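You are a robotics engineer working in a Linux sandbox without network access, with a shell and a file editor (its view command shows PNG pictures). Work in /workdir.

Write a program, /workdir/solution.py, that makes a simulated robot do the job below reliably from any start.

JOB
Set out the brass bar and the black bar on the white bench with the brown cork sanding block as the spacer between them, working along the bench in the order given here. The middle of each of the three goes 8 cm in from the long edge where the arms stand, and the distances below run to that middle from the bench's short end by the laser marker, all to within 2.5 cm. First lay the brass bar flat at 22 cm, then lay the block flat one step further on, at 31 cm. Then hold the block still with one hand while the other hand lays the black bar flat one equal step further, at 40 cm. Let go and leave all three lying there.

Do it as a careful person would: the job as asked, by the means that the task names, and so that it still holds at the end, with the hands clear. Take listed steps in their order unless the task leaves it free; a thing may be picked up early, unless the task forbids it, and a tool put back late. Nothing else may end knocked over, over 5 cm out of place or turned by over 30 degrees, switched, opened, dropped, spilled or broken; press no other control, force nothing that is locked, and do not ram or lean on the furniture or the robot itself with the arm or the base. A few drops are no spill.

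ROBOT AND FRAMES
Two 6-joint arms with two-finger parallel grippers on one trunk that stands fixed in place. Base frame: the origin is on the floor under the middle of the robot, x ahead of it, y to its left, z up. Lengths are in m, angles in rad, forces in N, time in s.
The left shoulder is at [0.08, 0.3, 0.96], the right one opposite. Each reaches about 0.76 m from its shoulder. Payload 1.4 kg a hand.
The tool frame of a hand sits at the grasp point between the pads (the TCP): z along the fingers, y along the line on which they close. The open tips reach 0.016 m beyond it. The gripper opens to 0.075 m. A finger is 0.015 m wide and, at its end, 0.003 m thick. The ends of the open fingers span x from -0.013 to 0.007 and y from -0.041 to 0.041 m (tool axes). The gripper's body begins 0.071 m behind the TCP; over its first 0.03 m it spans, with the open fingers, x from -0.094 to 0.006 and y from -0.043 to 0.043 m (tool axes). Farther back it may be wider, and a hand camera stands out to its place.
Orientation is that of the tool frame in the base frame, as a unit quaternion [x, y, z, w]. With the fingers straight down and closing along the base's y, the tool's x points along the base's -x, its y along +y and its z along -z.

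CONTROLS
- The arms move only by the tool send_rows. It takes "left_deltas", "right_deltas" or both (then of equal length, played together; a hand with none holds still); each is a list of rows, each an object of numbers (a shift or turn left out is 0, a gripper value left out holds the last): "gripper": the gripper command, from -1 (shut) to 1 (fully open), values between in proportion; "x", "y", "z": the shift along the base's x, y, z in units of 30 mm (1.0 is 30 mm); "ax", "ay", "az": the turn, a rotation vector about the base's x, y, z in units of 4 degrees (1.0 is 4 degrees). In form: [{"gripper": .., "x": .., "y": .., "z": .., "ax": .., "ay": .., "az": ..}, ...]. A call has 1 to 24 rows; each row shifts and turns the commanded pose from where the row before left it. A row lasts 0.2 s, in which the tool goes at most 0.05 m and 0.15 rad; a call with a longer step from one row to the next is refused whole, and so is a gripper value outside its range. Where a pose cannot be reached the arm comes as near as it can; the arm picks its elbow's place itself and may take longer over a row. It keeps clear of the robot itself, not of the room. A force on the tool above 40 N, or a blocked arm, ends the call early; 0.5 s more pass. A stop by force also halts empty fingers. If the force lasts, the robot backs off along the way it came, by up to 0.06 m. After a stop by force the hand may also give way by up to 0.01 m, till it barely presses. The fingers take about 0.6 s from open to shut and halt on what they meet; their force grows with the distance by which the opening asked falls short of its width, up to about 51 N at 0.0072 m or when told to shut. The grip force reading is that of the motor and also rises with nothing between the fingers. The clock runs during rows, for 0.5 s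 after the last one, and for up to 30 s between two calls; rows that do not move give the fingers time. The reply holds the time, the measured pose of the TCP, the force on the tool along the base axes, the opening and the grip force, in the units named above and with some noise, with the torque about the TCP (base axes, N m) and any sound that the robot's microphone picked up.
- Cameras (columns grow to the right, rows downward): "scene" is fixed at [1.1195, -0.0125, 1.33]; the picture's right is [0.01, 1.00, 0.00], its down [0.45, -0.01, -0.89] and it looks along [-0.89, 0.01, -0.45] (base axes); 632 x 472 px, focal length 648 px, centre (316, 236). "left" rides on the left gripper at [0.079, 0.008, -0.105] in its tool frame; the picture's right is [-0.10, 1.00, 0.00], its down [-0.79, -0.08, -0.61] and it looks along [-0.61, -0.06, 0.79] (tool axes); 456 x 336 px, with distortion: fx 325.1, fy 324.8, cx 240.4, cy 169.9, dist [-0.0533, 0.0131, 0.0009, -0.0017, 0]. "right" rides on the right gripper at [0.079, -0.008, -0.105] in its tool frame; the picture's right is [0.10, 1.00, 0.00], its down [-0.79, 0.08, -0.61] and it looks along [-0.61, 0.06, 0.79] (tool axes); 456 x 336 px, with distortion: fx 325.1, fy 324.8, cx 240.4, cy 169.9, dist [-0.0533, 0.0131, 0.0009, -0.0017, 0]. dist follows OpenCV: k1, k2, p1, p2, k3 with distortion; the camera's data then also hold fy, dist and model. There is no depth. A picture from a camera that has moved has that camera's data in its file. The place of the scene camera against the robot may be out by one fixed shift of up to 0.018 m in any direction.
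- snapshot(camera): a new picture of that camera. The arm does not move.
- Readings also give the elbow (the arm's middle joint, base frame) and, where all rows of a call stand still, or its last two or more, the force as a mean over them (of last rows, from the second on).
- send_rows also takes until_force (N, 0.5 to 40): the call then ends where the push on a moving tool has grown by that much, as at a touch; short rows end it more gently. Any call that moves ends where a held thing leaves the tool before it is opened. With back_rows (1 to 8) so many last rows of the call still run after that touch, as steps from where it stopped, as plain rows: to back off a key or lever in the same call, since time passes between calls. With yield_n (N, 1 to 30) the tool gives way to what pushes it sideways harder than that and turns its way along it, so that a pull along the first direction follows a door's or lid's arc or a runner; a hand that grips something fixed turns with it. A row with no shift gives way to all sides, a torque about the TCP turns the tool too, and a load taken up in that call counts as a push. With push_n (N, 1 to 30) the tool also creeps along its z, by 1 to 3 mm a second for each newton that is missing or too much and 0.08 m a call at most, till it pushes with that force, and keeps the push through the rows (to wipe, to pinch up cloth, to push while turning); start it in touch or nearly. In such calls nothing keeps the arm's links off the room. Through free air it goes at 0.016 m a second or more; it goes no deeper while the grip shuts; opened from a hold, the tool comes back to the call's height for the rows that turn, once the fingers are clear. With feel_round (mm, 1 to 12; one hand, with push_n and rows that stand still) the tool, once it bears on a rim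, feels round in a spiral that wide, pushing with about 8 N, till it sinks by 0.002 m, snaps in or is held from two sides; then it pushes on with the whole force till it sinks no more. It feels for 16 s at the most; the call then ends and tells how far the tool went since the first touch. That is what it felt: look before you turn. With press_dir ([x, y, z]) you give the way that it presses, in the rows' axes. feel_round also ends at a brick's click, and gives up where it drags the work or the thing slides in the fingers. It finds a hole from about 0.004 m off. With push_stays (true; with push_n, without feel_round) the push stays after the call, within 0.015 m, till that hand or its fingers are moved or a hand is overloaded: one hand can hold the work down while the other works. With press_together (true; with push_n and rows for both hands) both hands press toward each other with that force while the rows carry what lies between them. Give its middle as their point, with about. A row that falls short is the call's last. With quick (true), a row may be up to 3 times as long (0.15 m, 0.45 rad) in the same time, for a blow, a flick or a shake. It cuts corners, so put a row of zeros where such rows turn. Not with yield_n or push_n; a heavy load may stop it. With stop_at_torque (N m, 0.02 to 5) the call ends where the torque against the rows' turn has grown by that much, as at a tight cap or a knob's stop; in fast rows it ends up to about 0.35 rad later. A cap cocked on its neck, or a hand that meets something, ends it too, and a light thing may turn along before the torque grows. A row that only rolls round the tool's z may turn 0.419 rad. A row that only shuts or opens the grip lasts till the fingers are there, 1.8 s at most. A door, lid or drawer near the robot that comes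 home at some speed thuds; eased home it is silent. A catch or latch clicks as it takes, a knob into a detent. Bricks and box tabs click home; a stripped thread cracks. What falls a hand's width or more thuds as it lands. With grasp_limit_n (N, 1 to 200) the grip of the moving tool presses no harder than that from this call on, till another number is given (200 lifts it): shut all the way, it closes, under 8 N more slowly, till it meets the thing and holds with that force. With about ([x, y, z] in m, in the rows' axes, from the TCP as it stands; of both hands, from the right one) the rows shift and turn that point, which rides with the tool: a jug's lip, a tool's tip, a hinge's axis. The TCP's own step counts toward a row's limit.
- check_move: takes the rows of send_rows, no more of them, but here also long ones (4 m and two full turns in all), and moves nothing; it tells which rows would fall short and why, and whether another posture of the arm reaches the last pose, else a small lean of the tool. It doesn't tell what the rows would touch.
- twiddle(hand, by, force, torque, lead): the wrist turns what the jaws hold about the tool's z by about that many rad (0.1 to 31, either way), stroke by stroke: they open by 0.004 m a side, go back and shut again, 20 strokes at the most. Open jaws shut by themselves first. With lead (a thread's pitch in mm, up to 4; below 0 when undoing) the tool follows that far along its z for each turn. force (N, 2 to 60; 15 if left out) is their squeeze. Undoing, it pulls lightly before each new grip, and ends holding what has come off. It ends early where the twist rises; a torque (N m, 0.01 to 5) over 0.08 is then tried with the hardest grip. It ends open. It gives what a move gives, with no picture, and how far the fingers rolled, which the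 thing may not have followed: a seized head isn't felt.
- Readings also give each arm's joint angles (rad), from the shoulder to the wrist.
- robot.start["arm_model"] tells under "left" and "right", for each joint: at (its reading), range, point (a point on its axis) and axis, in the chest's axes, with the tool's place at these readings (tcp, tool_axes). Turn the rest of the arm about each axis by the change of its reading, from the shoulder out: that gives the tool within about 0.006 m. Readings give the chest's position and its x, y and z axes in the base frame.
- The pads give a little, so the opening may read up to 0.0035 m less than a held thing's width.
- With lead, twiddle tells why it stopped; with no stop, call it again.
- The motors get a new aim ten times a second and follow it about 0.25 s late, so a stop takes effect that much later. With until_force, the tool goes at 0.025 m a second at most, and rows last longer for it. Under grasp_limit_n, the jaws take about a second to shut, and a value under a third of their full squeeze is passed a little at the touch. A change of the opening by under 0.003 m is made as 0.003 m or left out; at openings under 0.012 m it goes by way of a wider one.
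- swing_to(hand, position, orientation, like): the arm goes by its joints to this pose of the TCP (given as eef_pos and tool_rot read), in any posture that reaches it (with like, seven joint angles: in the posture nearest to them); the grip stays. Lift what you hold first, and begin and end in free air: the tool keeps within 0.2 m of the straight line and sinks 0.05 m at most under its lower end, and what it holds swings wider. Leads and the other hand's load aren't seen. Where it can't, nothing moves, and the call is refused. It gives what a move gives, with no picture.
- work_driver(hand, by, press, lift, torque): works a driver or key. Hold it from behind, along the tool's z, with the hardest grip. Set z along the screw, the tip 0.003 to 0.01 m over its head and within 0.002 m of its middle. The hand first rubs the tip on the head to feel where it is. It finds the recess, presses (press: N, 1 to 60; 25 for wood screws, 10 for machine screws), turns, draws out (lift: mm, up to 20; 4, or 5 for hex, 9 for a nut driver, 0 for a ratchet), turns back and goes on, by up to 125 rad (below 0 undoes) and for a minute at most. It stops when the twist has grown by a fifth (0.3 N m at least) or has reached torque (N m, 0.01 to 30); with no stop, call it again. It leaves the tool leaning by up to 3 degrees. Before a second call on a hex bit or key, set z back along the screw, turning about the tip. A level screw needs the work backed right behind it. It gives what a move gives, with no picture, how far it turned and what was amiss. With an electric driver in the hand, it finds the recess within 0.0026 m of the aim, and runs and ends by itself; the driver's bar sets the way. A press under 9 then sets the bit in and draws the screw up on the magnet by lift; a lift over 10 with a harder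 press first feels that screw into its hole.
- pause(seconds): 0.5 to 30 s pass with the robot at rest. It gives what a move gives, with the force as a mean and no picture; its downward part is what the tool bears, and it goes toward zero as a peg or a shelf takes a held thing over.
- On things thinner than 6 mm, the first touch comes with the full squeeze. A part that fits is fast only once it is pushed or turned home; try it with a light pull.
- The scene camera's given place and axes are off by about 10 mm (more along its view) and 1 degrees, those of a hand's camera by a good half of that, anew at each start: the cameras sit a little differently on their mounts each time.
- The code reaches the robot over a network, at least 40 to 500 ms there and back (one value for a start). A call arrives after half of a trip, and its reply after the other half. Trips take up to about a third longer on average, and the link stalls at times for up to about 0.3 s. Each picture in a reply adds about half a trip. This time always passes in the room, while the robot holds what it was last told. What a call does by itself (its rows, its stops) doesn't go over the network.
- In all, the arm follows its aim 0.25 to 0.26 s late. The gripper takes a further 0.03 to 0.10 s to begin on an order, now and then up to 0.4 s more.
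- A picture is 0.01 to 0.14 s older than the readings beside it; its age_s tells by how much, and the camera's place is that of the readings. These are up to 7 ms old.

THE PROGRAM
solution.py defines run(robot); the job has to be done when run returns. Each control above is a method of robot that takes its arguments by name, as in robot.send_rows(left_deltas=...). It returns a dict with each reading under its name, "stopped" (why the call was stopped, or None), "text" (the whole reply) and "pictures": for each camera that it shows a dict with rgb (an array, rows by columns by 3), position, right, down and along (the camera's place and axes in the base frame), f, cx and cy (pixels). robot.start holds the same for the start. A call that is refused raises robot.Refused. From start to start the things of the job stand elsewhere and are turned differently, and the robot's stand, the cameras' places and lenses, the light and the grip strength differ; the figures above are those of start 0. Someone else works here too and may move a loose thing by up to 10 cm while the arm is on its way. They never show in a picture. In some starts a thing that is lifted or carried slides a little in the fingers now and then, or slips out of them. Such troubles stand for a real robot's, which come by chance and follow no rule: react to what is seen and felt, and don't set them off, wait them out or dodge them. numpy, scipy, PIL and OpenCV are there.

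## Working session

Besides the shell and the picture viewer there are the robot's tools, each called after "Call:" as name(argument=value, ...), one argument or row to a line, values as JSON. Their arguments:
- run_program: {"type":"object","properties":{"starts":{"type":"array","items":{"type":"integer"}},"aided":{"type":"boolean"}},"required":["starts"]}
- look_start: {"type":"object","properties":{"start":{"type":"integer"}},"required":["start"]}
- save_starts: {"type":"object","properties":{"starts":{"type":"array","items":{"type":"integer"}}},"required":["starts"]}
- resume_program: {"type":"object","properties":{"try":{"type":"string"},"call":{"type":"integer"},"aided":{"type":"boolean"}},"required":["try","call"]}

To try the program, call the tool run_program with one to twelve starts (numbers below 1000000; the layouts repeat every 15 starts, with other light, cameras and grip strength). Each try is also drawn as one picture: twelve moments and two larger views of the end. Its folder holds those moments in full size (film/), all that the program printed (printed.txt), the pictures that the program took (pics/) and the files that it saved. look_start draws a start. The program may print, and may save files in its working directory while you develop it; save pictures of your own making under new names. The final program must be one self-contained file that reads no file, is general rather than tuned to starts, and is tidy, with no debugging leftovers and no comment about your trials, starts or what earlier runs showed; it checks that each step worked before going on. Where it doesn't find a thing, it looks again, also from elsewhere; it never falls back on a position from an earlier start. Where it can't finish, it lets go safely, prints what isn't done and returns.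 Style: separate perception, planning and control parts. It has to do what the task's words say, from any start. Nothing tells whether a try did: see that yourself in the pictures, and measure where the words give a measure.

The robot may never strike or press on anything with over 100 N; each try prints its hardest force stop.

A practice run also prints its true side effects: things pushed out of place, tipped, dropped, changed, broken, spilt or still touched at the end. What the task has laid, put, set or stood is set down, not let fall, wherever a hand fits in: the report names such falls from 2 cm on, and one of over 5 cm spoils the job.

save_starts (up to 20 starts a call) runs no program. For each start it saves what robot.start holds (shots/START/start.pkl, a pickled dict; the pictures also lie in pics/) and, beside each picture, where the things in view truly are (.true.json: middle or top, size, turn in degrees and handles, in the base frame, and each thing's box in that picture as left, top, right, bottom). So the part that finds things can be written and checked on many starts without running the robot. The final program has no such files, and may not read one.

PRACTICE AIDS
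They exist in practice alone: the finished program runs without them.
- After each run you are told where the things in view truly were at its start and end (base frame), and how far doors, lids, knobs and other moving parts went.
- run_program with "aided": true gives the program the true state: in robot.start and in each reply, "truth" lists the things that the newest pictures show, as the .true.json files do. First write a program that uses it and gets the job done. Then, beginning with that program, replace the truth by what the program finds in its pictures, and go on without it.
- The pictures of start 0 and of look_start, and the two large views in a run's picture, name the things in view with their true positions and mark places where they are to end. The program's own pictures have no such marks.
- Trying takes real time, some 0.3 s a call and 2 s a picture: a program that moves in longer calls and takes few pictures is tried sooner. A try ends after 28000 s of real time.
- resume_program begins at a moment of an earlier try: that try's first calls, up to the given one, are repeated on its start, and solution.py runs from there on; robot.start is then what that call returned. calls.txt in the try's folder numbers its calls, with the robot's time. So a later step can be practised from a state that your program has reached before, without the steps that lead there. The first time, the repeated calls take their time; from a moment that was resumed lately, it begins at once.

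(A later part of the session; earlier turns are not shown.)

```bash
cd /workdir && cat src/10_pictures.py src/20_world.py
```

```text
# ======================================================================== perception: one picture

def sample(image, uv):
    """The image's values at the pixel positions uv (..., 2); NaN outside of it."""
    flat = uv.reshape(1, -1, 2) if uv.ndim == 2 else uv
    values = cv2.remap(image, flat.astype(np.float32), None, cv2.INTER_LINEAR,
                       borderMode=cv2.BORDER_CONSTANT, borderValue=float("nan"))
    return values.reshape(uv.shape[:-1])


def disc(radius):
    return cv2.getStructuringElement(cv2.MORPH_ELLIPSE, (2 * radius + 1, 2 * radius + 1))


def blobs(mask, least_area):
    count, labels, stats, _ = cv2.connectedComponentsWithStats(mask.astype(np.uint8))
    return [labels == i for i in range(1, count) if stats[i, cv2.CC_STAT_AREA] >= least_area]


class Picture:
    """A picture, balanced to the white of the bench, and what can be read from it alone.

    Points found in it are given as 'ideal' pixels: free of distortion, from the lens's centre.
    """

    def __init__(self, camera, data):
        self.camera = camera
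        self.f = float(data["f"])
        self.K = np.array([[self.f, 0, data["cx"] - 0.5], [0, data.get("fy", self.f), data["cy"] - 0.5], [0, 0, 1]])
        self.dist = np.array(data.get("dist", np.zeros(5)), float)
        axes = np.column_stack([data["right"], data["down"], data["along"]])
        self.given = Pose(np.array(data["position"], float), nearest_rotation(axes))
        colour = cv2.GaussianBlur(self._balanced(np.asarray(data["rgb"], np.float32)), (0, 0), 0.7)
        self.red, self.green, self.blue = cv2.split(colour)
        self.light = colour.mean(axis=2)
        self.warmth = (self.red - self.blue) / (self.red + 0.05)
        self.warm = (self.warmth > 0.17) & (self.red > 0.92 * self.green)
        self.fingers = self._finger_mask() if camera in HANDS else np.zeros(self.light.shape, bool)
        blocked = cv2.dilate((self.warm | self.fingers).astype(np.uint8), disc(1)) > 0
        self.bare = ((self.light > 0.42) & ~blocked).astype(np.float32)

    @staticmethod
    def _balanced(rgb):
        """The picture over the bench's white; the tint is taken where that isn't burnt out."""
        top = rgb.max(axis=2)
        level = np.percentile(rgb.mean(axis=2), 85)
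        grey = (top < 250) & (rgb.min(axis=2) > 0.78 * top) & (top > 0.8 * level)
        tint = np.median(rgb[grey], axis=0) if grey.sum() > 200 else np.ones(3, np.float32)
        return (rgb / (tint / tint.mean() * level)).astype(np.float32)

    def _finger_mask(self):
        dark = (self.light < 0.45) & (np.abs(self.warmth) < 0.17)
        dark = cv2.morphologyEx(dark.astype(np.uint8), cv2.MORPH_OPEN, disc(1))
        mask = np.zeros(dark.shape, bool)
        for blob in blobs(dark, 3000):
            if blob[-40:].any():
                mask |= blob
        return mask

    def ideal(self, uv):
        uv = np.asarray(uv, float).reshape(-1, 1, 2)
        return cv2.undistortPoints(uv, self.K, self.dist).reshape(-1, 2) * self.f

    def project(self, pose, points):
        """Ideal pixels of points in the base frame, seen from a camera at pose."""
        local = (points - pose.p) @ pose.R
        return self.f * local[..., :2] / np.maximum(local[..., 2:], 1e-3)

    def pixels(self, pose, points):
        """Real pixels of points in the base frame; far outside for those out of view."""
        xy = np.clip(self.project(pose, points) / self.f, -2.0, 2.0)
        x, y = xy[..., 0], xy[..., 1]
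        k1, k2, p1, p2, k3 = self.dist
        r2 = x * x + y * y
        radial = 1 + r2 * (k1 + r2 * (k2 + r2 * k3))
        u = x * radial + 2 * p1 * x * y + p2 * (r2 + 2 * x * x)
        v = y * radial + p1 * (r2 + 2 * y * y) + 2 * p2 * x * y
        return np.stack([u * self.K[0, 0] + self.K[0, 2], v * self.K[1, 1] + self.K[1, 2]], axis=-1)

    def on_plane(self, pose, ideal, z):
        """Where the rays of ideal pixels meet the level plane at height z."""
        rays = np.column_stack([ideal / self.f, np.ones(len(ideal))]) @ pose.R.T
        return pose.p + rays * ((z - pose.p[2]) / np.minimum(rays[:, 2], -0.02))[:, None]

    def patches(self):
        """(name, mask, contrast image) for each patch that has the colour of one of the things."""
        found = []
        warm = cv2.morphologyEx(self.warm.astype(np.uint8), cv2.MORPH_CLOSE, disc(1))
        weight = self.warm & (self.red < 0.98 * self.red.max())
        rise = cv2.GaussianBlur((self.red - self.green) * weight, (0, 0), 1.2)
        span = cv2.GaussianBlur((self.red - self.blue) * weight, (0, 0), 1.2)
        orange = rise / np.maximum(span, 1e-4)
        for blob in blobs(warm, 40):
            hue = np.median(orange[blob])
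            if hue < 0.42:
                found.append((BRASS, blob, self.warmth))
            if 0.36 < hue < 0.65:
                yellow = blobs(blob & (orange < hue - 0.08) & (span > 0.05), 40)
                found += [(BRASS, part, self.warmth) for part in yellow]
                cork = blob & ~np.any(yellow, axis=0) if yellow else blob
                cork = cv2.morphologyEx(cork.astype(np.uint8), cv2.MORPH_OPEN, disc(2))
                found += [(BLOCK, part, self.warmth) for part in blobs(cork, 300)]
        around = cv2.morphologyEx(self.light, cv2.MORPH_CLOSE, np.ones((71, 71), np.uint8))
        grey = np.abs(self.warmth) < 0.22
        for ratio in (0.6, 0.4):
            dark = grey & (self.light < np.maximum(ratio * around, 0.33))
            found += [(BLACK, blob, -self.light) for blob in blobs(dark, 40)
                      if blob.sum() < 12000 and np.percentile(self.light[blob], 15) < 0.4
                      and np.median(around[blob]) > 0.55 and not self.fingers[blob].any()]
        return found

    def outline(self, mask, contrast):
        """Ideal pixels on the patch's rim where bare bench lies beside it, and their share of the rim."""
        rim = max(cv2.findContours(mask.astype(np.uint8), cv2.RETR_EXTERNAL, cv2.CHAIN_APPROX_NONE)[0], key=len)
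        rim = rim[:, 0].astype(float)
        along = np.roll(rim, -3, axis=0) - np.roll(rim, 3, axis=0)
        out = np.column_stack([-along[:, 1], along[:, 0]]) / (np.linalg.norm(along, axis=1)[:, None] + 1e-9)
        keep = slice(None, None, max(1, len(rim) // 70))
        rim, out = rim[keep], out[keep]
        steps = np.arange(-3.0, 3.01, 0.5)
        profile = sample(contrast, rim[:, None] + out[:, None] * steps[:, None])
        drop = np.nan_to_num(profile[:, :-1] - profile[:, 1:])
        weight = np.maximum(drop - 0.5 * drop.max(axis=1, keepdims=True), 0) + 1e-9
        rim = rim + out * (weight @ (steps[:-1] + 0.25) / weight.sum(axis=1))[:, None]
        free = (sample(self.bare, rim + 3.5 * out) > 0.9) & (sample(self.bare, rim + 5.0 * out) > 0.9)
        return self.ideal(rim[free]) if free.any() else np.empty((0, 2)), free.mean()

    def rim_distances(self, pose, body, outline):
        """How many pixels each point of the outline lies outside of the body's silhouette."""
        points = self.project(pose, body)
        hull = points[cv2.convexHull(points.astype(np.float32), clockwise=False, returnPoints=False)[:, 0]]
        sides = np.roll(hull, -1, axis=0) - hull
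        out = np.column_stack([sides[:, 1], -sides[:, 0]]) / (np.linalg.norm(sides, axis=1)[:, None] + 1e-12)
        return (outline @ out.T - (hull * out).sum(axis=1)).max(axis=1)

    def fingertips(self, guesses):
        """Ideal pixels of the two fingers' ends near the guessed pixels, or None if one is unclear."""
        tips = []
        for u, v in np.round(guesses).astype(int):
            window = np.zeros(self.fingers.shape, bool)
            window[max(v - 65, 0):v + 65, max(u - 65, 0):u + 65] = True
            rows, cols = np.nonzero(self.fingers & window)
            if len(rows) < 30 or rows.min() <= v - 65:
                return None
            end = rows <= rows.min() + 2
            if np.ptp(cols[end]) > 14:
                return None
            tips.append((cols[end].mean(), rows.min() - 0.5))
        return self.ideal(tips)

    def bench_edge(self, pose, start, along, outward, length, search):
        """Ideal pixels on the innermost straight drop in brightness near a guessed edge of the top.

        The guess runs from start over length along the top; search is how far off it may be.
        """
        a = np.arange(0.0, length, 0.006)
        b = np.arange(-search, search, 0.001)
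        grid = self.pixels(pose, start + a[:, None, None] * along + b[None, :, None] * outward)
        way = np.gradient(grid, axis=1)
        side = np.gradient(grid, axis=0)
        across = np.stack([side[..., 1], -side[..., 0]], axis=-1)
        across *= np.sign((across * way).sum(axis=-1, keepdims=True))
        across /= np.linalg.norm(across, axis=-1, keepdims=True) + 1e-9
        log_light = np.log(self.light + 0.02)
        drop = np.nan_to_num(sample(log_light, grid - 1.5 * across) - sample(log_light, grid + 1.5 * across))
        things = cv2.dilate((self.warm | self.fingers).astype(np.uint8), disc(5)).astype(np.float32)
        usable = (sample(self.light, grid - 4 * across) > 0.62) & (sample(things, grid) < 0.01)
        peak = drop >= cv2.dilate(drop, np.ones((1, 7), np.uint8))
        i, j = np.nonzero(usable & peak & (drop > 0.045))
        if len(i) < 10:
            return None
        middle = a[i].mean()
        slopes = np.tan(np.arange(-14, 14.1, 0.5) * DEG)
        offsets = b[j] - slopes[:, None] * (a[i] - middle)
        votes = np.array([np.histogram(row, np.r_[b, search])[0] for row in offsets], np.float32)
        votes = cv2.boxFilter(votes, -1, (4, 1), normalize=False)
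        slope = np.unravel_index(votes.argmax(), votes.shape)[0]
        if votes.max() < 10:
            return None
        near = slice(max(slope - 3, 0), slope + 4)
        first = np.argmax(votes[near].max(axis=0) >= max(10, 0.5 * votes.max()))
        patch = votes[near, first:first + 5]
        row, col = np.unravel_index(patch.argmax(), patch.shape)
        on_line = np.abs(offsets[near][row] - b[first + col]) < 0.0028
        return self.ideal(grid[i[on_line], j[on_line]])


def gauss_newton(residuals, start, steps, rounds=12):
    """Least squares with outliers weighted down; returns the solution and its residuals."""
    x = np.array(start, float)
    for _ in range(rounds):
        r = residuals(x)
        J = np.column_stack([(residuals(x + h) - r) / h.sum() for h in np.diag(steps)])
        w = 1 / (1 + (r / max(1.5, 2 * np.median(np.abs(r)))) ** 2)
        move = np.linalg.solve((J.T * w) @ J + np.diag(1e-6 / np.square(steps)), -(J.T * w) @ r)
        x += move
        if np.all(np.abs(move) < steps):
            break
    return x, residuals(x)


Sighting = namedtuple("Sighting", "outline place whole misfit")


def fit_patch(picture, pose, z, name, mask, contrast, believed, could_lie):
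    """Fit the thing's shape to a patch; a Sighting, or None if the patch isn't that thing.

    A sighting is whole if enough of the rim is seen to fix the thing's place by itself.
    """
    outline, share = picture.outline(mask, contrast)
    if len(outline) < 12 or share < 0.3:
        return None
    ground = picture.on_plane(pose, outline, z + SIZE[name][2] / 2)[:, :2]
    middle = ground.mean(axis=0)
    long_way = np.linalg.svd(ground - middle, full_matrices=False)[2][0]
    if not could_lie(name, middle) or not 0.3 < np.ptp(ground @ long_way) / SIZE[name][0] < 4.0:
        return None
    slack = 0.08 * (pose.p[2] - z)

    def residuals(x):
        return np.r_[picture.rim_distances(pose, body_at(name, x, z + x[3]), outline), 2 * x[3] / slack]

    yaw = np.arctan2(long_way[1], long_way[0])
    guesses = [] if believed is None else [believed]
    guesses += [[*middle, yaw + extra] for extra in ((0, 60 * DEG, -60 * DEG) if name == BLOCK else (0,))]
    fits = [gauss_newton(residuals, [*guess, 0], np.array([1e-4, 1e-4, 2e-3, 1e-4])) for guess in guesses]
    x, r = min(fits, key=lambda fit: round(np.abs(fit[1]).mean(), 1))
    silhouette = picture.project(pose, body_at(name, x, z + x[3])).astype(np.float32)
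    area = max(cv2.contourArea(cv2.convexHull(silhouette)), 1.0)
    filled = mask.sum() / area
    misfit = np.percentile(np.abs(r[:-1]), 75) / (0.9 + 0.022 * np.sqrt(area))
    if misfit > 1 or abs(x[3]) > 3.5 * slack or not (0.3 if share < 0.97 else 0.75) < filled < 1.7:
        return None
    ray = np.r_[x[:2], z + x[3]] - pose.p
    xy = (pose.p + ray * (z - pose.p[2]) / ray[2])[:2]
    whole = filled > 0.8 and share > (0.6 if name == BLOCK else 0.85)
    return Sighting(outline, np.r_[xy, half_turn(x[2])], whole, misfit + abs(x[3]) / slack / 8)


def sight_things(picture, pose, z, believed, could_lie):
    """The most credible sighting of each thing in believed (name -> place or None)."""
    found = {name: [] for name in believed}
    for name, mask, contrast in picture.patches():
        sighting = name in found and fit_patch(picture, pose, z, name, mask, contrast, believed[name], could_lie)
        if sighting:
            near = believed[name] is not None and np.linalg.norm(sighting.place[:2] - believed[name][:2]) < 0.04
            found[name].append(((not near, not sighting.whole, sighting.misfit), sighting))
    return {name: min(ranked, key=lambda item: item[0])[1] for name, ranked in found.items() if ranked}


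# ======================================================================== perception: the estimate

LONG_EDGE, SHORT_END = "long edge", "short end"
CONFLICT = 22.0
POSE_PARTS = ("joints", "tool", "mount", "play")


def pose_spread(shift, angle):
    return np.array([shift] * 3 + [angle] * 3)


def read_pose(reading, hand):
    return Pose(np.array(reading[hand + "_eef_pos"], float),
                Rotation.from_quat(reading[hand + "_tool_rot"]).as_matrix())


class World:
    """One Gaussian estimate of the bench, the things, and the errors of the arms and cameras.

    The bench is its corner at the laser marker's end (the robot's left), its yaw and its height.
    An arm errs by fixed offsets of its joints, its tool and its camera's mount, and by some play
    that is new in each picture.  Each picture refines all of these together.
    """

    def __init__(self, start):
        chest = np.array(start["chest position"], float)
        self.arms = {hand: Kinematics(start["arm_model"][hand], chest) for hand in HANDS}
        self.mounts = {hand: compose(invert(read_pose(start, hand)), Picture(hand, start["pictures"][hand]).given)
                       for hand in HANDS}
        self.spread = {"bench": np.array([0.2, 0.2, 3 * DEG, 0.01]), "scene": pose_spread(0.015, 1.0 * DEG)}
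        self.spread.update({name: np.array([0.06, 0.06, 30 * DEG]) for name in SIZE})
        for hand in HANDS:
            self.spread.update({(hand, "joints"): np.full(6, 2.5 * DEG),
                                (hand, "tool"): pose_spread(0.003, 0.7 * DEG),
                                (hand, "mount"): pose_spread(0.008, 0.6 * DEG),
                                (hand, "play"): pose_spread(0.0015, 0.45 * DEG)})
        ends = np.cumsum([len(spread) for spread in self.spread.values()])
        self.at = {part: np.arange(end - len(self.spread[part]), end) for part, end in zip(self.spread, ends)}
        self.x = np.zeros(ends[-1])
        self.P = np.diag(np.concatenate(list(self.spread.values())) ** 2)
        self.x[self.at["bench"]] = [*(read_pose(start, "left").p[:2] + 0.04), 0.0, BENCH_HEIGHT]
        for hand in HANDS:
            self._tie_joint_offsets(hand)
        self.known = set()
        self.held = set()
        self.hints = {}
        self.edges_seen = {LONG_EDGE: 0, SHORT_END: 0}
        self.tips_seen = {hand: [] for hand in HANDS}
        self.tips_known = set()
        self.pictures_taken = dict.fromkeys(HANDS + ("scene",), 0)
        self.cells = np.stack(np.meshgrid(np.arange(0.2, 0.9, 0.01), np.arange(-0.6, 0.6, 0.01)), -1).reshape(-1, 2)
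        self.cell_is_bare = np.zeros(len(self.cells), bool)

    def _tie_joint_offsets(self, hand):
        """The joints' offsets turn the tool by degrees but shift it by millimetres only."""
        arm = self.arms[hand]
        working = Pose(arm.points[0] * [0, 0.7, 0] + [0.42, 0, 0.92], tool_axes(0, 15 * DEG))
        shift = self._levers(hand, arm.inverse(working))[:3] / 0.005
        block = np.ix_(self.at[hand, "joints"], self.at[hand, "joints"])
        self.P[block] = np.linalg.inv(np.linalg.inv(self.P[block]) + shift.T @ shift)

    # ---- the bench and the things

    @property
    def z(self):
        return self.x[self.at["bench"][3]]

    def on_bench(self, from_edge, from_end):
        """The place (x, y, yaw) at these distances from the long edge and the short end."""
        x, y, yaw, _ = self.x[self.at["bench"]]
        return np.r_[([x, y, 0] + from_edge * heading(yaw) + from_end * heading(yaw - np.pi / 2))[:2], yaw]

    def distances(self, xy):
        """How far a point lies from the long edge and from the short end."""
        x, y, yaw, _ = self.x[self.at["bench"]]
        offset = np.asarray(xy)[..., :2] - [x, y]
        return offset @ heading(yaw)[:2], offset @ heading(yaw - np.pi / 2)[:2]

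    def goal(self, name):
        return self.on_bench(FROM_EDGE, FROM_END[name])

    def place(self, name):
        x, y, yaw = self.x[self.at[name]]
        return np.array([x, y, half_turn(yaw)])

    def lying(self, but=None):
        return {name: self.place(name) for name in SIZE if name in self.known - self.held and name != but}

    def miss(self, name):
        return np.linalg.norm(self.place(name)[:2] - self.goal(name)[:2])

    def is_bare(self, name, place, margin):
        """Whether the bench was seen bare (or under the job's things) all over this footprint."""
        under = footprint_distance(name, place, self.cells) < margin
        return bool(self.cell_is_bare[under].all())

    def forget(self, part, value=0.0, spread=None):
        self.x, self.P = self._loosened(self.x, self.P, part, value, spread)

    def forget_bench(self):
        self.forget("bench", self.x[self.at["bench"]])
        self.edges_seen = dict.fromkeys(self.edges_seen, 0)

    def let_go(self, name, place):
        self.held.discard(name)
        self.hints.pop(name, None)
        self.forget(name, place, np.array([0.015, 0.015, 8 * DEG]))

    def _loosened(self, x, P, part, value, spread=None):
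        x, P, at = x.copy(), P.copy(), self.at[part]
        x[at] = value
        P[at, :] = P[:, at] = 0.0
        P[at, at] = (self.spread[part] if spread is None else spread) ** 2
        return x, P

    # ---- the arms

    def _levers(self, hand, angles):
        tool, points, axes = self.arms[hand].forward(angles)
        return np.vstack([np.cross(axes, tool.p - points).T, axes.T])

    def _true_tool(self, x, hand, read, levers):
        tool = x[self.at[hand, "tool"]]
        shifted = nudged(read, levers @ x[self.at[hand, "joints"]] + x[self.at[hand, "play"]])
        return compose(shifted, Pose(tool[:3], turn(tool[3:])))

    def _mount(self, x, hand):
        return nudged(self.mounts[hand], x[self.at[hand, "mount"]])

    def camera_on_tool(self, hand):
        return self._mount(self.x, hand).p

    def angles(self, reading, hand):
        return np.array(reading[hand + "_joint angles"], float)[self.arms[hand].used]

    def tool(self, reading, hand):
        """Where the tool truly is at this reading."""
        return self._true_tool(self.x, hand, read_pose(reading, hand), self._levers(hand, self.angles(reading, hand)))

    def reading_for(self, hand, pose):
        """What the readings have to show for the tool to be truly at pose."""
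        levers = self._levers(hand, self.arms[hand].nearest(pose)[0])
        read = pose
        for _ in range(2):
            true = self._true_tool(self.x, hand, read, levers)
            read = nudged(read, np.r_[pose.p - true.p, turn_between(true.R, pose.R)])
        return read

    def reaches(self, hand, pose):
        return self.arms[hand].inverse(self.reading_for(hand, pose)) is not None

    # ---- taking in a picture

    def absorb(self, picture, reading):
        """Refine the estimate by a picture; returns the things it confirms (name -> seen whole)."""
        camera = picture.camera
        if camera in HANDS:
            self.forget((camera, "play"))
            self._absorb_fingertips(picture, reading[camera + "_gripper_width"])
            read = compose(picture.given, invert(self.mounts[camera]))
            levers = self._levers(camera, self.angles(reading, camera))
            parts = [(camera, part) for part in POSE_PARTS]

            def view(x):
                return compose(self._true_tool(x, camera, read, levers), self._mount(x, camera))
        else:
            parts = ["scene"]

            def view(x):
                return nudged(picture.given, x[self.at["scene"]])

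        believed = {name: self.place(name) if name in self.known else None for name in SIZE if name not in self.held}
        sightings = sight_things(picture, view(self.x), self.z, believed, self._could_lie)
        for name in set(sightings) - self.known:
            self.forget(name, sightings[name].place)
            self.known.add(name)
        terms = {name: self._outline_term(picture, name, sighting.outline) for name, sighting in sightings.items()}
        for edge in self.edges_seen:
            points = self._find_edge(picture, view(self.x), edge)
            if points is not None:
                terms[edge] = self._edge_term(picture, edge, points)
        used = self._fuse(view, terms, parts + ["bench"] + list(sightings), sightings)
        for edge in used & set(self.edges_seen):
            self.edges_seen[edge] += 1
        self.hints.update({name: sightings[name].place for name in set(sightings) - used})
        self.pictures_taken[camera] += 1
        self._map_bare(picture, view(self.x))
        return {name: sightings[name].whole for name in used & set(sightings)}

    def _could_lie(self, name, xy):
        from_edge, from_end = self.distances(xy)
        slack = 0.02 if all(self.edges_seen.values()) else 0.1
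        return -slack < from_edge < 0.45 and -slack < from_end < 0.9

    def _absorb_fingertips(self, picture, opening):
        """Fix the camera's mount once two pictures agree on where the open fingers end."""
        hand = picture.camera
        if hand in self.tips_known or opening < FULL_OPENING - 0.002:
            return
        ends = np.array([[0.005, side * (opening / 2 + 0.00165), TIP_REACH] for side in (-1, 1)])
        tips = picture.fingertips(picture.pixels(self.mounts[hand], ends))
        if tips is None:
            return
        agreeing = [seen for seen in self.tips_seen[hand] if np.abs(seen - tips).max() < 2.5]
        self.tips_seen[hand].append(tips)
        if agreeing:
            tips = (tips + agreeing[-1]) / 2
            term = (lambda x, mount: (picture.project(mount, ends) - tips).ravel(), 1.2)
            _, self.x, self.P = self._solve(self.x, self.P, lambda x: self._mount(x, hand), [term], [(hand, "mount")])
            self.tips_known.add(hand)

    def _outline_term(self, picture, name, outline):
        def pixels(x, pose):
            return picture.rim_distances(pose, body_at(name, x[self.at[name]], x[self.at["bench"][3]]), outline)
        return pixels, np.sqrt(10 / len(outline)) / (0.8 + 0.004 * np.ptp(outline, axis=0).max())

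    def _edge_line(self, x, edge):
        """The corner, the way along the edge, and the way out from the top."""
        cx, cy, yaw, z = x[self.at["bench"]]
        inward, onward = heading(yaw), heading(yaw - np.pi / 2)
        return (np.array([cx, cy, z]),) + ((onward, -inward) if edge == LONG_EDGE else (inward, -onward))

    def _find_edge(self, picture, pose, edge):
        corner, along, outward = self._edge_line(self.x, edge)
        settled = self.edges_seen[edge] >= 2
        if not settled and picture.camera != "left":
            return None
        if picture.camera in HANDS and abs((corner - pose.p) @ outward) > 0.3:
            return None
        search = 0.14 if not settled else 0.03 if self.pictures_taken[picture.camera] >= 2 else 0.06
        return picture.bench_edge(pose, corner + 0.06 * along, along, outward, 0.7 if edge == LONG_EDGE else 0.3, search)

    def _edge_term(self, picture, edge, points):
        def pixels(x, pose):
            corner, along, _ = self._edge_line(x, edge)
            normal = pose.R.T @ np.cross(corner - pose.p, along)
            return (points @ normal[:2] + picture.f * normal[2]) / np.linalg.norm(normal[:2])
        return pixels, np.sqrt(4 / len(points)) / 1.5

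    def _fuse(self, view, terms, parts, sightings):
        """Update by the terms.  One that conflicts is a thing that has moved, or else is left out."""
        prior = self.x, self.P
        best = self._solve(*prior, view, terms.values(), parts)
        doubtful = set(terms)
        while best[0] > CONFLICT and doubtful:
            options = []
            for label in doubtful:
                if label in sightings and sightings[label].whole:
                    start, kept = self._loosened(*prior, label, sightings[label].place), terms
                else:
                    start, kept = prior, {other: term for other, term in terms.items() if other != label}
                options.append((self._solve(*start, view, kept.values(), parts), label, start, kept))
            result, label, start, kept = min(options, key=lambda option: option[0][0])
            if result[0] > best[0] - CONFLICT:
                break
            best, prior, terms = result, start, kept
            doubtful.remove(label)
        _, self.x, self.P = best
        return set(terms)

    def _solve(self, x0, P, view, terms, parts):
        """Iterated Kalman update; each term is (pixel errors by state and view, their weight)."""
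        terms = list(terms)
        if not terms:
            return 0.0, x0, P
        free = np.concatenate([self.at[part] for part in parts])
        steps = np.concatenate([self.spread[part] for part in parts]).clip(max=0.03) * 0.01
        information = np.linalg.inv(P)

        def errors(x):
            pose = view(x)
            return [pixels(x, pose) for pixels, _ in terms]

        x = x0.copy()
        for _ in range(8):
            each = errors(x)
            weight = np.concatenate([w / np.sqrt(1 + (e / max(2.0, 3 * np.median(np.abs(e)))) ** 2)
                                     for e, (_, w) in zip(each, terms)])
            r = np.concatenate(each)
            H = np.zeros((len(r), len(x)))
            for i, step in zip(free, steps):
                probe = x.copy()
                probe[i] += step
                H[:, i] = (np.concatenate(errors(probe)) - r) / step * weight
            posterior = information + H.T @ H
            move = np.linalg.solve(posterior, -H.T @ (r * weight) - information @ (x - x0))
            x += move
            if move @ posterior @ move < 0.1:
                break
        cost = np.sum((np.concatenate(errors(x)) * weight) ** 2) + (x - x0) @ information @ (x - x0)
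        P = np.linalg.inv(posterior)
        return cost, x, (P + P.T) / 2

    def _map_bare(self, picture, pose):
        if self.pictures_taken[picture.camera] < 2:
            return
        pixels = picture.pixels(pose, np.column_stack([self.cells, np.full(len(self.cells), self.z)]))
        self.cell_is_bare |= (sample(picture.light, pixels) > 0.65) & (np.abs(sample(picture.warmth, pixels)) < 0.12)
        for name, place in self.lying().items():
            self.cell_is_bare |= footprint_distance(name, place, self.cells) < 0.012
```

```bash
cd /workdir && cat src/30_planning.py src/40_control.py
```

```text
# ======================================================================== planning

Grasp = namedtuple("Grasp", "hand lean along height opening skew")
Grasp.__doc__ = """How a hand takes a thing: its lean, the TCP's offset along the thing and its height
over the thing's foot, the opening on the way in, and the hand's heading against the thing's."""

OWN_HAND = {BRASS: "left", BLOCK: "left", BLACK: "right"}
SIDE = {"left": 1.0, "right": -1.0}
CARRY_HEIGHT = 0.022
HIGH_CARRY = 0.043
TRAVEL_HEIGHT = 0.07
RELEASE_OPENING = {BRASS: 0.030, BLOCK: FULL_OPENING, BLACK: 0.028}
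BEST_LEAN = {BRASS: 30, BLOCK: 30, BLACK: 45}
SWAY_BESIDE_HOLDER = 12 * DEG


def hand_points(opening, camera):
    """Points on the hand's outside, in its tool frame."""
    points = []
    for back in (0.0, 0.012, 0.022, 0.032, 0.045, 0.06, 0.075, 0.087):
        thick = min(0.003 + 0.42 * max(back - 0.012, 0.0), 0.033)
        points += itertools.product((0.007, -0.002 - 0.6 * back),
                                    (opening / 2, opening / 2 + thick, -opening / 2, -opening / 2 - thick),
                                    (TIP_REACH - back,))
    points += itertools.product(np.linspace(-0.094, 0.006, 6), np.linspace(-0.045, 0.045, 5), (-0.071, -0.086, -0.101))
    points += [(-0.044 + 0.034 * np.cos(a), 0.034 * np.sin(a), z)
               for a in np.arange(8) * np.pi / 4 for z in np.arange(-0.12, -0.25, -0.02)]
    points += [camera + corner for corner in itertools.product((-0.013, 0.013), repeat=3)]
    points += list(np.linspace(camera, (0.0, 0.0, -0.12), 5))
    return np.array(points, float)


def placed(pose, points):
    return points @ pose.R.T + pose.p


def raised(pose, height):
    return Pose(pose.p + UP * height, pose.R)


def between(a, b, share):
    return nudged(a, share * np.r_[b.p - a.p, turn_between(a.R, b.R)])


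def tip_depth(lean):
    """How far the fingertips reach below the TCP."""
    return TIP_REACH * np.cos(lean) + 0.006 * np.sin(lean)


class Planner:
    """Chooses views, grasps, paths and free places from the world's estimate; moves nothing."""

    def __init__(self, world):
        self.world = world

    # ---- poses

    def grasp_pose(self, grasp, place):
        yaw = place[2] + grasp.skew
        p = [place[0], place[1], self.world.z + grasp.height] + grasp.along * heading(place[2])
        return Pose(p, tool_axes(yaw, grasp.lean))

    def hover_pose(self, name, grasp, place):
        """Above the grasp, with the fingertips just clear of the thing's top."""
        tips = grasp.height - tip_depth(grasp.lean)
        return raised(self.grasp_pose(grasp, place), SIZE[name][2] - tips + (0.010 if name == BLOCK else 0.018))

    def view_pose(self, hand, name, place, lean):
        """A pose within reach from which the hand's camera sees the whole thing past the fingertips."""
        distance = 0.115 if name == BLOCK else 0.09
        aim = np.array([place[0], place[1], self.world.z + SIZE[name][2] / 2])
        aim -= (0.012 if name == BLOCK else 0.0) * heading(place[2])
        bearing = np.arctan2(*(aim - self.world.arms[hand].points[0])[1::-1])
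        for yaw in (place[2], (place[2] + bearing) / 2, bearing):
            for tilt in np.arange(np.clip(lean, 20 * DEG, 42 * DEG), 53 * DEG, 5 * DEG):
                R = tool_axes(yaw, tilt)
                pose = Pose(aim - distance * R[:, 2], R)
                pose.p[2] = max(pose.p[2], self.world.z + TRAVEL_HEIGHT)
                if self.world.reaches(hand, pose):
                    return pose
        return None

    def overview_pose(self, hand, from_edge, from_end, yaw=0.0, height=0.12):
        """A pose over this point of the bench, as upright as the arm can manage there."""
        x, y, bench_yaw = self.world.on_bench(from_edge, from_end)
        for lean in np.arange(0, 46, 5) * DEG:
            pose = Pose(np.array([x, y, self.world.z + height]), tool_axes(bench_yaw + yaw, lean))
            if self.world.reaches(hand, pose):
                return pose
        return None

    def rest_pose(self, hand):
        shoulder = self.world.arms[hand].points[1]
        return Pose(np.array([shoulder[0] + 0.22, shoulder[1], self.world.z + 0.125]), tool_axes(0.0, 5 * DEG))

    def swayed(self, pose, hand):
        """The pose tipped about the fingertips toward the hand's own side, to make room for the other."""
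        tips = pose.p + pose.R @ [0.003, 0.0, TIP_REACH]
        ahead = np.cross(pose.R[:, 1], UP)
        R = turn(-SIDE[hand] * SWAY_BESIDE_HOLDER * ahead)
        return Pose(tips + R @ (pose.p - tips) + UP * 0.002, R @ pose.R)

    # ---- clearances

    def hand_at(self, hand, pose, opening):
        return placed(pose, hand_points(opening, self.world.camera_on_tool(hand)))

    def clearance(self, points, things):
        """The least distance from points to the things (name -> place)."""
        gaps = [1.0]
        for name, place in things.items():
            beside, above = footprint_distance(name, place, points), points[..., 2] - self.world.z - SIZE[name][2]
            gaps.append((np.hypot(beside.clip(min=0), above.clip(min=0)) + np.maximum(beside, above).clip(max=0)).min())
        return min(gaps)

    @staticmethod
    def gap(points, others):
        return 1.0 if others is None else np.linalg.norm(points[:, None] - others, axis=-1).min()

    def in_the_way(self, name, place):
        """The things that lie where this one is to be laid, or too near for the fingers."""
        length, width, _ = SIZE[name]
        spread = np.linspace(-1, 1, 9)
        area = np.array([(u * (length / 2 + 0.012), v * (width / 2 + 0.024), 0.0) for u in spread for v in spread])
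        area = area @ turn(UP * place[2]).T + [place[0], place[1], 0.0]
        return [other for other, at in self.world.lying(but=name).items()
                if footprint_distance(other, at, area).min() < 0]

    # ---- grasps

    def _grasp_options(self, name, hands):
        """(cost, grasp) for all ways to take the thing, the most natural ones cheapest."""
        block = name == BLOCK
        for rank, hand in enumerate(hands):
            for lean, along, opening, skew in itertools.product(
                    range(10, 51, 5), (0.0, -0.015, -0.03, 0.015) if block else (-0.005, -0.018, 0.012),
                    (FULL_OPENING,) if block else (0.040, 0.028),
                    (0, 180, -8, 8) if block else (0, 180, -15, 15, -30, 30)):
                cost = (20 * rank + abs(lean - BEST_LEAN[name]) / 8 + 70 * abs(along) + (opening < 0.03)
                        + (2 if skew == 180 else abs(skew) / 3))
                height = tip_depth(lean * DEG) + (0.007 if block else 0.0)
                yield cost, Grasp(hand, lean * DEG, along, height, opening, skew * DEG)

    def laying_pose(self, grasp, target):
        """Where the tool goes to lay what it holds, squared up in its fingers, at the target."""
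        reversed_ = abs(grasp.skew) > np.pi / 2
        return self.grasp_pose(grasp._replace(skew=0.0, along=-grasp.along if reversed_ else grasp.along), target)

    def grasp(self, name, target, hands, holder=None):
        """The best grasp that can take the thing to the target past the holder's points, or None."""
        place, others = self.world.place(name), self.world.lying(but=name)
        best = None
        for cost, grasp in sorted(self._grasp_options(name, hands)):
            if best and cost >= best[0]:
                break
            if abs((place[2] + grasp.skew + np.pi) % (2 * np.pi) - np.pi) > 110 * DEG:
                continue
            pick, hover = self.grasp_pose(grasp, place), self.hover_pose(name, grasp, place)
            lay = self.laying_pose(grasp, target)
            if holder is not None:
                lay = self.swayed(lay, grasp.hand)
            at_pick = self.hand_at(grasp.hand, pick, grasp.opening)
            at_lay = self.hand_at(grasp.hand, lay, RELEASE_OPENING[name])
            camera = placed(pick, self.world.camera_on_tool(grasp.hand))
            room = min(self.clearance(np.vstack([at_pick, at_lay]), others), camera[2] - self.world.z - 0.013)
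            cost += 600 * max(0.012 - room, 0.0)
            if room < 0.002 or best and cost >= best[0]:
                continue
            if holder is not None and self.gap(self.hand_at(grasp.hand, hover, FULL_OPENING), holder) < 0.025:
                continue
            if all(self.world.reaches(grasp.hand, pose) for pose in (hover, raised(lay, HIGH_CARRY), pick, lay)):
                best = cost, grasp

    def holding_grasp(self):
        """The left hand's grip on the laid block: upright at its far end, to leave room beside it."""
        place = self.world.place(BLOCK)
        for lean, along in [(lean * DEG, along) for along in (0.036, 0.025) for lean in range(10, 36, 3)]:
            grasp = Grasp("left", lean, along, tip_depth(lean) + 0.008, FULL_OPENING, 0.0)
            if self.world.reaches("left", self.hover_pose(BLOCK, grasp, place)):
                return grasp
        return None

    # ---- carrying

    def carry_path(self, name, grasp, pick, lay):
        """Poses that take the held thing low over the bench, round the other things where possible."""
        others = self.world.lying(but=name)
        rest = Pose(np.array([0.0, 0.0, self.world.z + grasp.height]), tool_axes(0.0, grasp.lean))
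        along = -grasp.along if abs(grasp.skew) < np.pi / 2 else grasp.along
        grid = np.array(list(itertools.product(np.linspace(-0.5, 0.5, 7), (-0.5, 0, 0.5), (0,)))) * SIZE[name]
        load = placed(invert(rest), grid + [along, 0.0, self.world.z])
        hand = np.vstack([hand_points(SIZE[name][1], self.world.camera_on_tool(grasp.hand)), load])
        low, high = np.minimum(pick.p, lay.p), np.maximum(pick.p, lay.p)
        vias = [None] + list(itertools.product(np.linspace(low[0] - 0.03, high[0], 6),
                                               np.linspace(low[1] - 0.03, high[1] + 0.03, 6)))
        options = []
        for height, via in itertools.product((CARRY_HEIGHT, HIGH_CARRY), vias):
            path = [raised(pick, height), raised(lay, height)]
            if via:
                path.insert(1, Pose(np.array([*via, path[0].p[2]]), between(pick, lay, 0.5).R))
            poses = [between(a, b, share) for a, b in zip(path, path[1:]) for share in np.linspace(0.1, 0.9, 9)]
            room = self.clearance(np.array([placed(pose, hand) for pose in poses]), others)
            shadow = self.clearance(np.array([placed(pose, load) for pose in poses]) - UP * height, others)
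            length = sum(np.linalg.norm(b.p - a.p) for a, b in zip(path, path[1:]))
            cost = length + 0.02 * bool(via) + 10 * height + 50 * max(0.012 - room, 0) + 8 * max(0.015 - shadow, 0)
            options.append((cost, path))
        options.sort(key=lambda option: option[0])
        return next(path for _, path in options if len(path) == 2 or self.world.reaches(grasp.hand, path[1]))

    def parking_places(self, name):
        """Free places for the thing, clear of the row that is to be laid, nearest first."""
        here, others = self.world.place(name), self.world.lying(but=name)
        goals = {thing: self.world.goal(thing) for thing in SIZE}
        places = []
        for from_edge, from_end in itertools.product(np.arange(0.08, 0.25, 0.015), np.arange(0.07, 0.62, 0.02)):
            place = self.world.on_bench(from_edge, from_end)
            foot = body_at(name, place, self.world.z)
            holder_room = footprint_distance(BLOCK, goals[BLOCK], foot).min()
            if (min(self.clearance(foot, goals), self.clearance(foot, others)) > 0.035
                    and (name != BLACK or (holder_room > 0.11 and from_end > FROM_END[BLACK]))
                    and self.world.is_bare(name, place, 0.02)):
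                places.append(place)
        return sorted(places, key=lambda place: np.linalg.norm(place[:2] - here[:2]))


# ======================================================================== control

SHIFT_UNIT, TURN_UNIT, MOST_ROWS = 0.030, 4 * DEG, 24


class Setback(Exception):
    """A step didn't work out and has to be taken again."""


class Hands:
    """Moves the arms to true poses, by way of the world's estimate of their errors."""

    def __init__(self, robot, world):
        self.robot, self.world = robot, world
        self.reading = robot.start

    def pose(self, hand):
        return self.world.tool(self.reading, hand)

    def opening(self, hand):
        return self.reading[hand + "_gripper_width"]

    def look(self, camera):
        picture = Picture(camera, self.robot.snapshot(camera=camera)["pictures"][camera])
        return self.world.absorb(picture, self.reading)

    def _send(self, hand, rows, **options):
        """Play the rows; returns why they were stopped, or None."""
        for first in range(0, len(rows), MOST_ROWS):
            self.reading = self.robot.send_rows(**{hand + "_deltas": rows[first:first + MOST_ROWS]}, **options)
            if self.reading["stopped"]:
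                break
        return self.reading["stopped"]

    @staticmethod
    def _rows(delta, step, eased=True):
        """Rows that add up to the shift and turn in delta, none of them longer than step."""
        span = max(np.linalg.norm(delta[:3]) / step, np.linalg.norm(delta[3:]) / min(4 * step, 0.14))
        count = int(span * (np.pi / 2 if eased else 1.0)) + 1
        shares = np.linspace(0.0, 1.0, count + 1)
        shares = np.diff((1 - np.cos(np.pi * shares)) / 2 if eased else shares)
        units = delta / pose_spread(SHIFT_UNIT, TURN_UNIT)
        return [dict(zip(("x", "y", "z", "ax", "ay", "az"), (units * share).tolist())) for share in shares]

    @staticmethod
    def _grip_value(opening):
        return float(np.clip(2 * opening / FULL_OPENING - 1, -1.0, 1.0))

    def _way_to(self, hand, pose):
        now, aim = read_pose(self.reading, hand), self.world.reading_for(hand, pose)
        return np.r_[aim.p - now.p, turn_between(now.R, aim.R)]

    def move(self, hand, pose, step=0.04, opening=None):
        rows = self._rows(self._way_to(hand, pose), step)
        if opening is not None:
            rows[0]["gripper"] = self._grip_value(opening)
        stopped = self._send(hand, rows)
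        if stopped:
            raise Setback(f"the {hand} hand was stopped on its way ({stopped})")

    def settle(self, hand, pose, across=0.0015, otherwise=0.004):
        """Take up what the joints' friction has left of a move, most exactly across the fingers."""
        for _ in range(4):
            way = self._way_to(hand, pose)
            if (abs(way[:3] @ pose.R[:, 1]) < across and np.linalg.norm(way[:3]) < otherwise
                    and np.linalg.norm(way[3:]) < 1.5 * DEG):
                return
            self.move(hand, pose, step=0.02)
        if np.linalg.norm(self._way_to(hand, pose)[:3]) > 0.012:
            raise Setback(f"the {hand} hand didn't get where it was sent")

    def travel(self, hand, pose, opening=None):
        """Take the empty hand to the pose, rising clear of the things first."""
        now = self.pose(hand)
        lacking = self.world.z + TRAVEL_HEIGHT - now.p[2]
        if lacking > 0.012:
            self.move(hand, Pose(now.p + UP * lacking - 0.3 * lacking * now.R[:, 2] * [1, 1, 0], now.R), step=0.025)
        self.move(hand, pose, opening=opening)
        if np.linalg.norm(self._way_to(hand, pose)[:3]) > 0.015:
            self.move(hand, pose)

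    def lower(self, hand, pose, beyond=0.0):
        """Go down to the pose, and that far beyond it, until something bears the hand.

        A stop that the next push gets past was only friction.  Returns the height left over the pose.
        """
        aim = raised(pose, -beyond)
        for force in (7.0, 9.0, 11.0, 11.0, 11.0):
            before = self.pose(hand).p[2]
            way = self._way_to(hand, aim)
            stopped = self._send(hand, self._rows(way, 0.005, eased=False), until_force=force)
            after = self.pose(hand).p[2]
            if (stopped and force > 7.0 and before - after < 0.0012) or (not stopped and after < aim.p[2] + 0.003):
                break
        return self.pose(hand).p[2] - pose.p[2]

    def press(self, hand, depth):
        """Set the aim this far under the tool, so that the soft joints press it down lightly."""
        self._send(hand, self._rows(np.r_[-UP * depth, 0.0, 0.0, 0.0], 0.003, eased=False))

    def open(self, hand, opening):
        self._send(hand, [{"gripper": self._grip_value(opening)}, {}])

    def shut(self, hand):
        self._send(hand, [{"gripper": -1.0}, {}])

    def grips(self, hand, name):
        return -0.0055 < self.opening(hand) - SIZE[name][1] < 0.004 and self.reading[hand + "_finger_force"] > 5.0
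```

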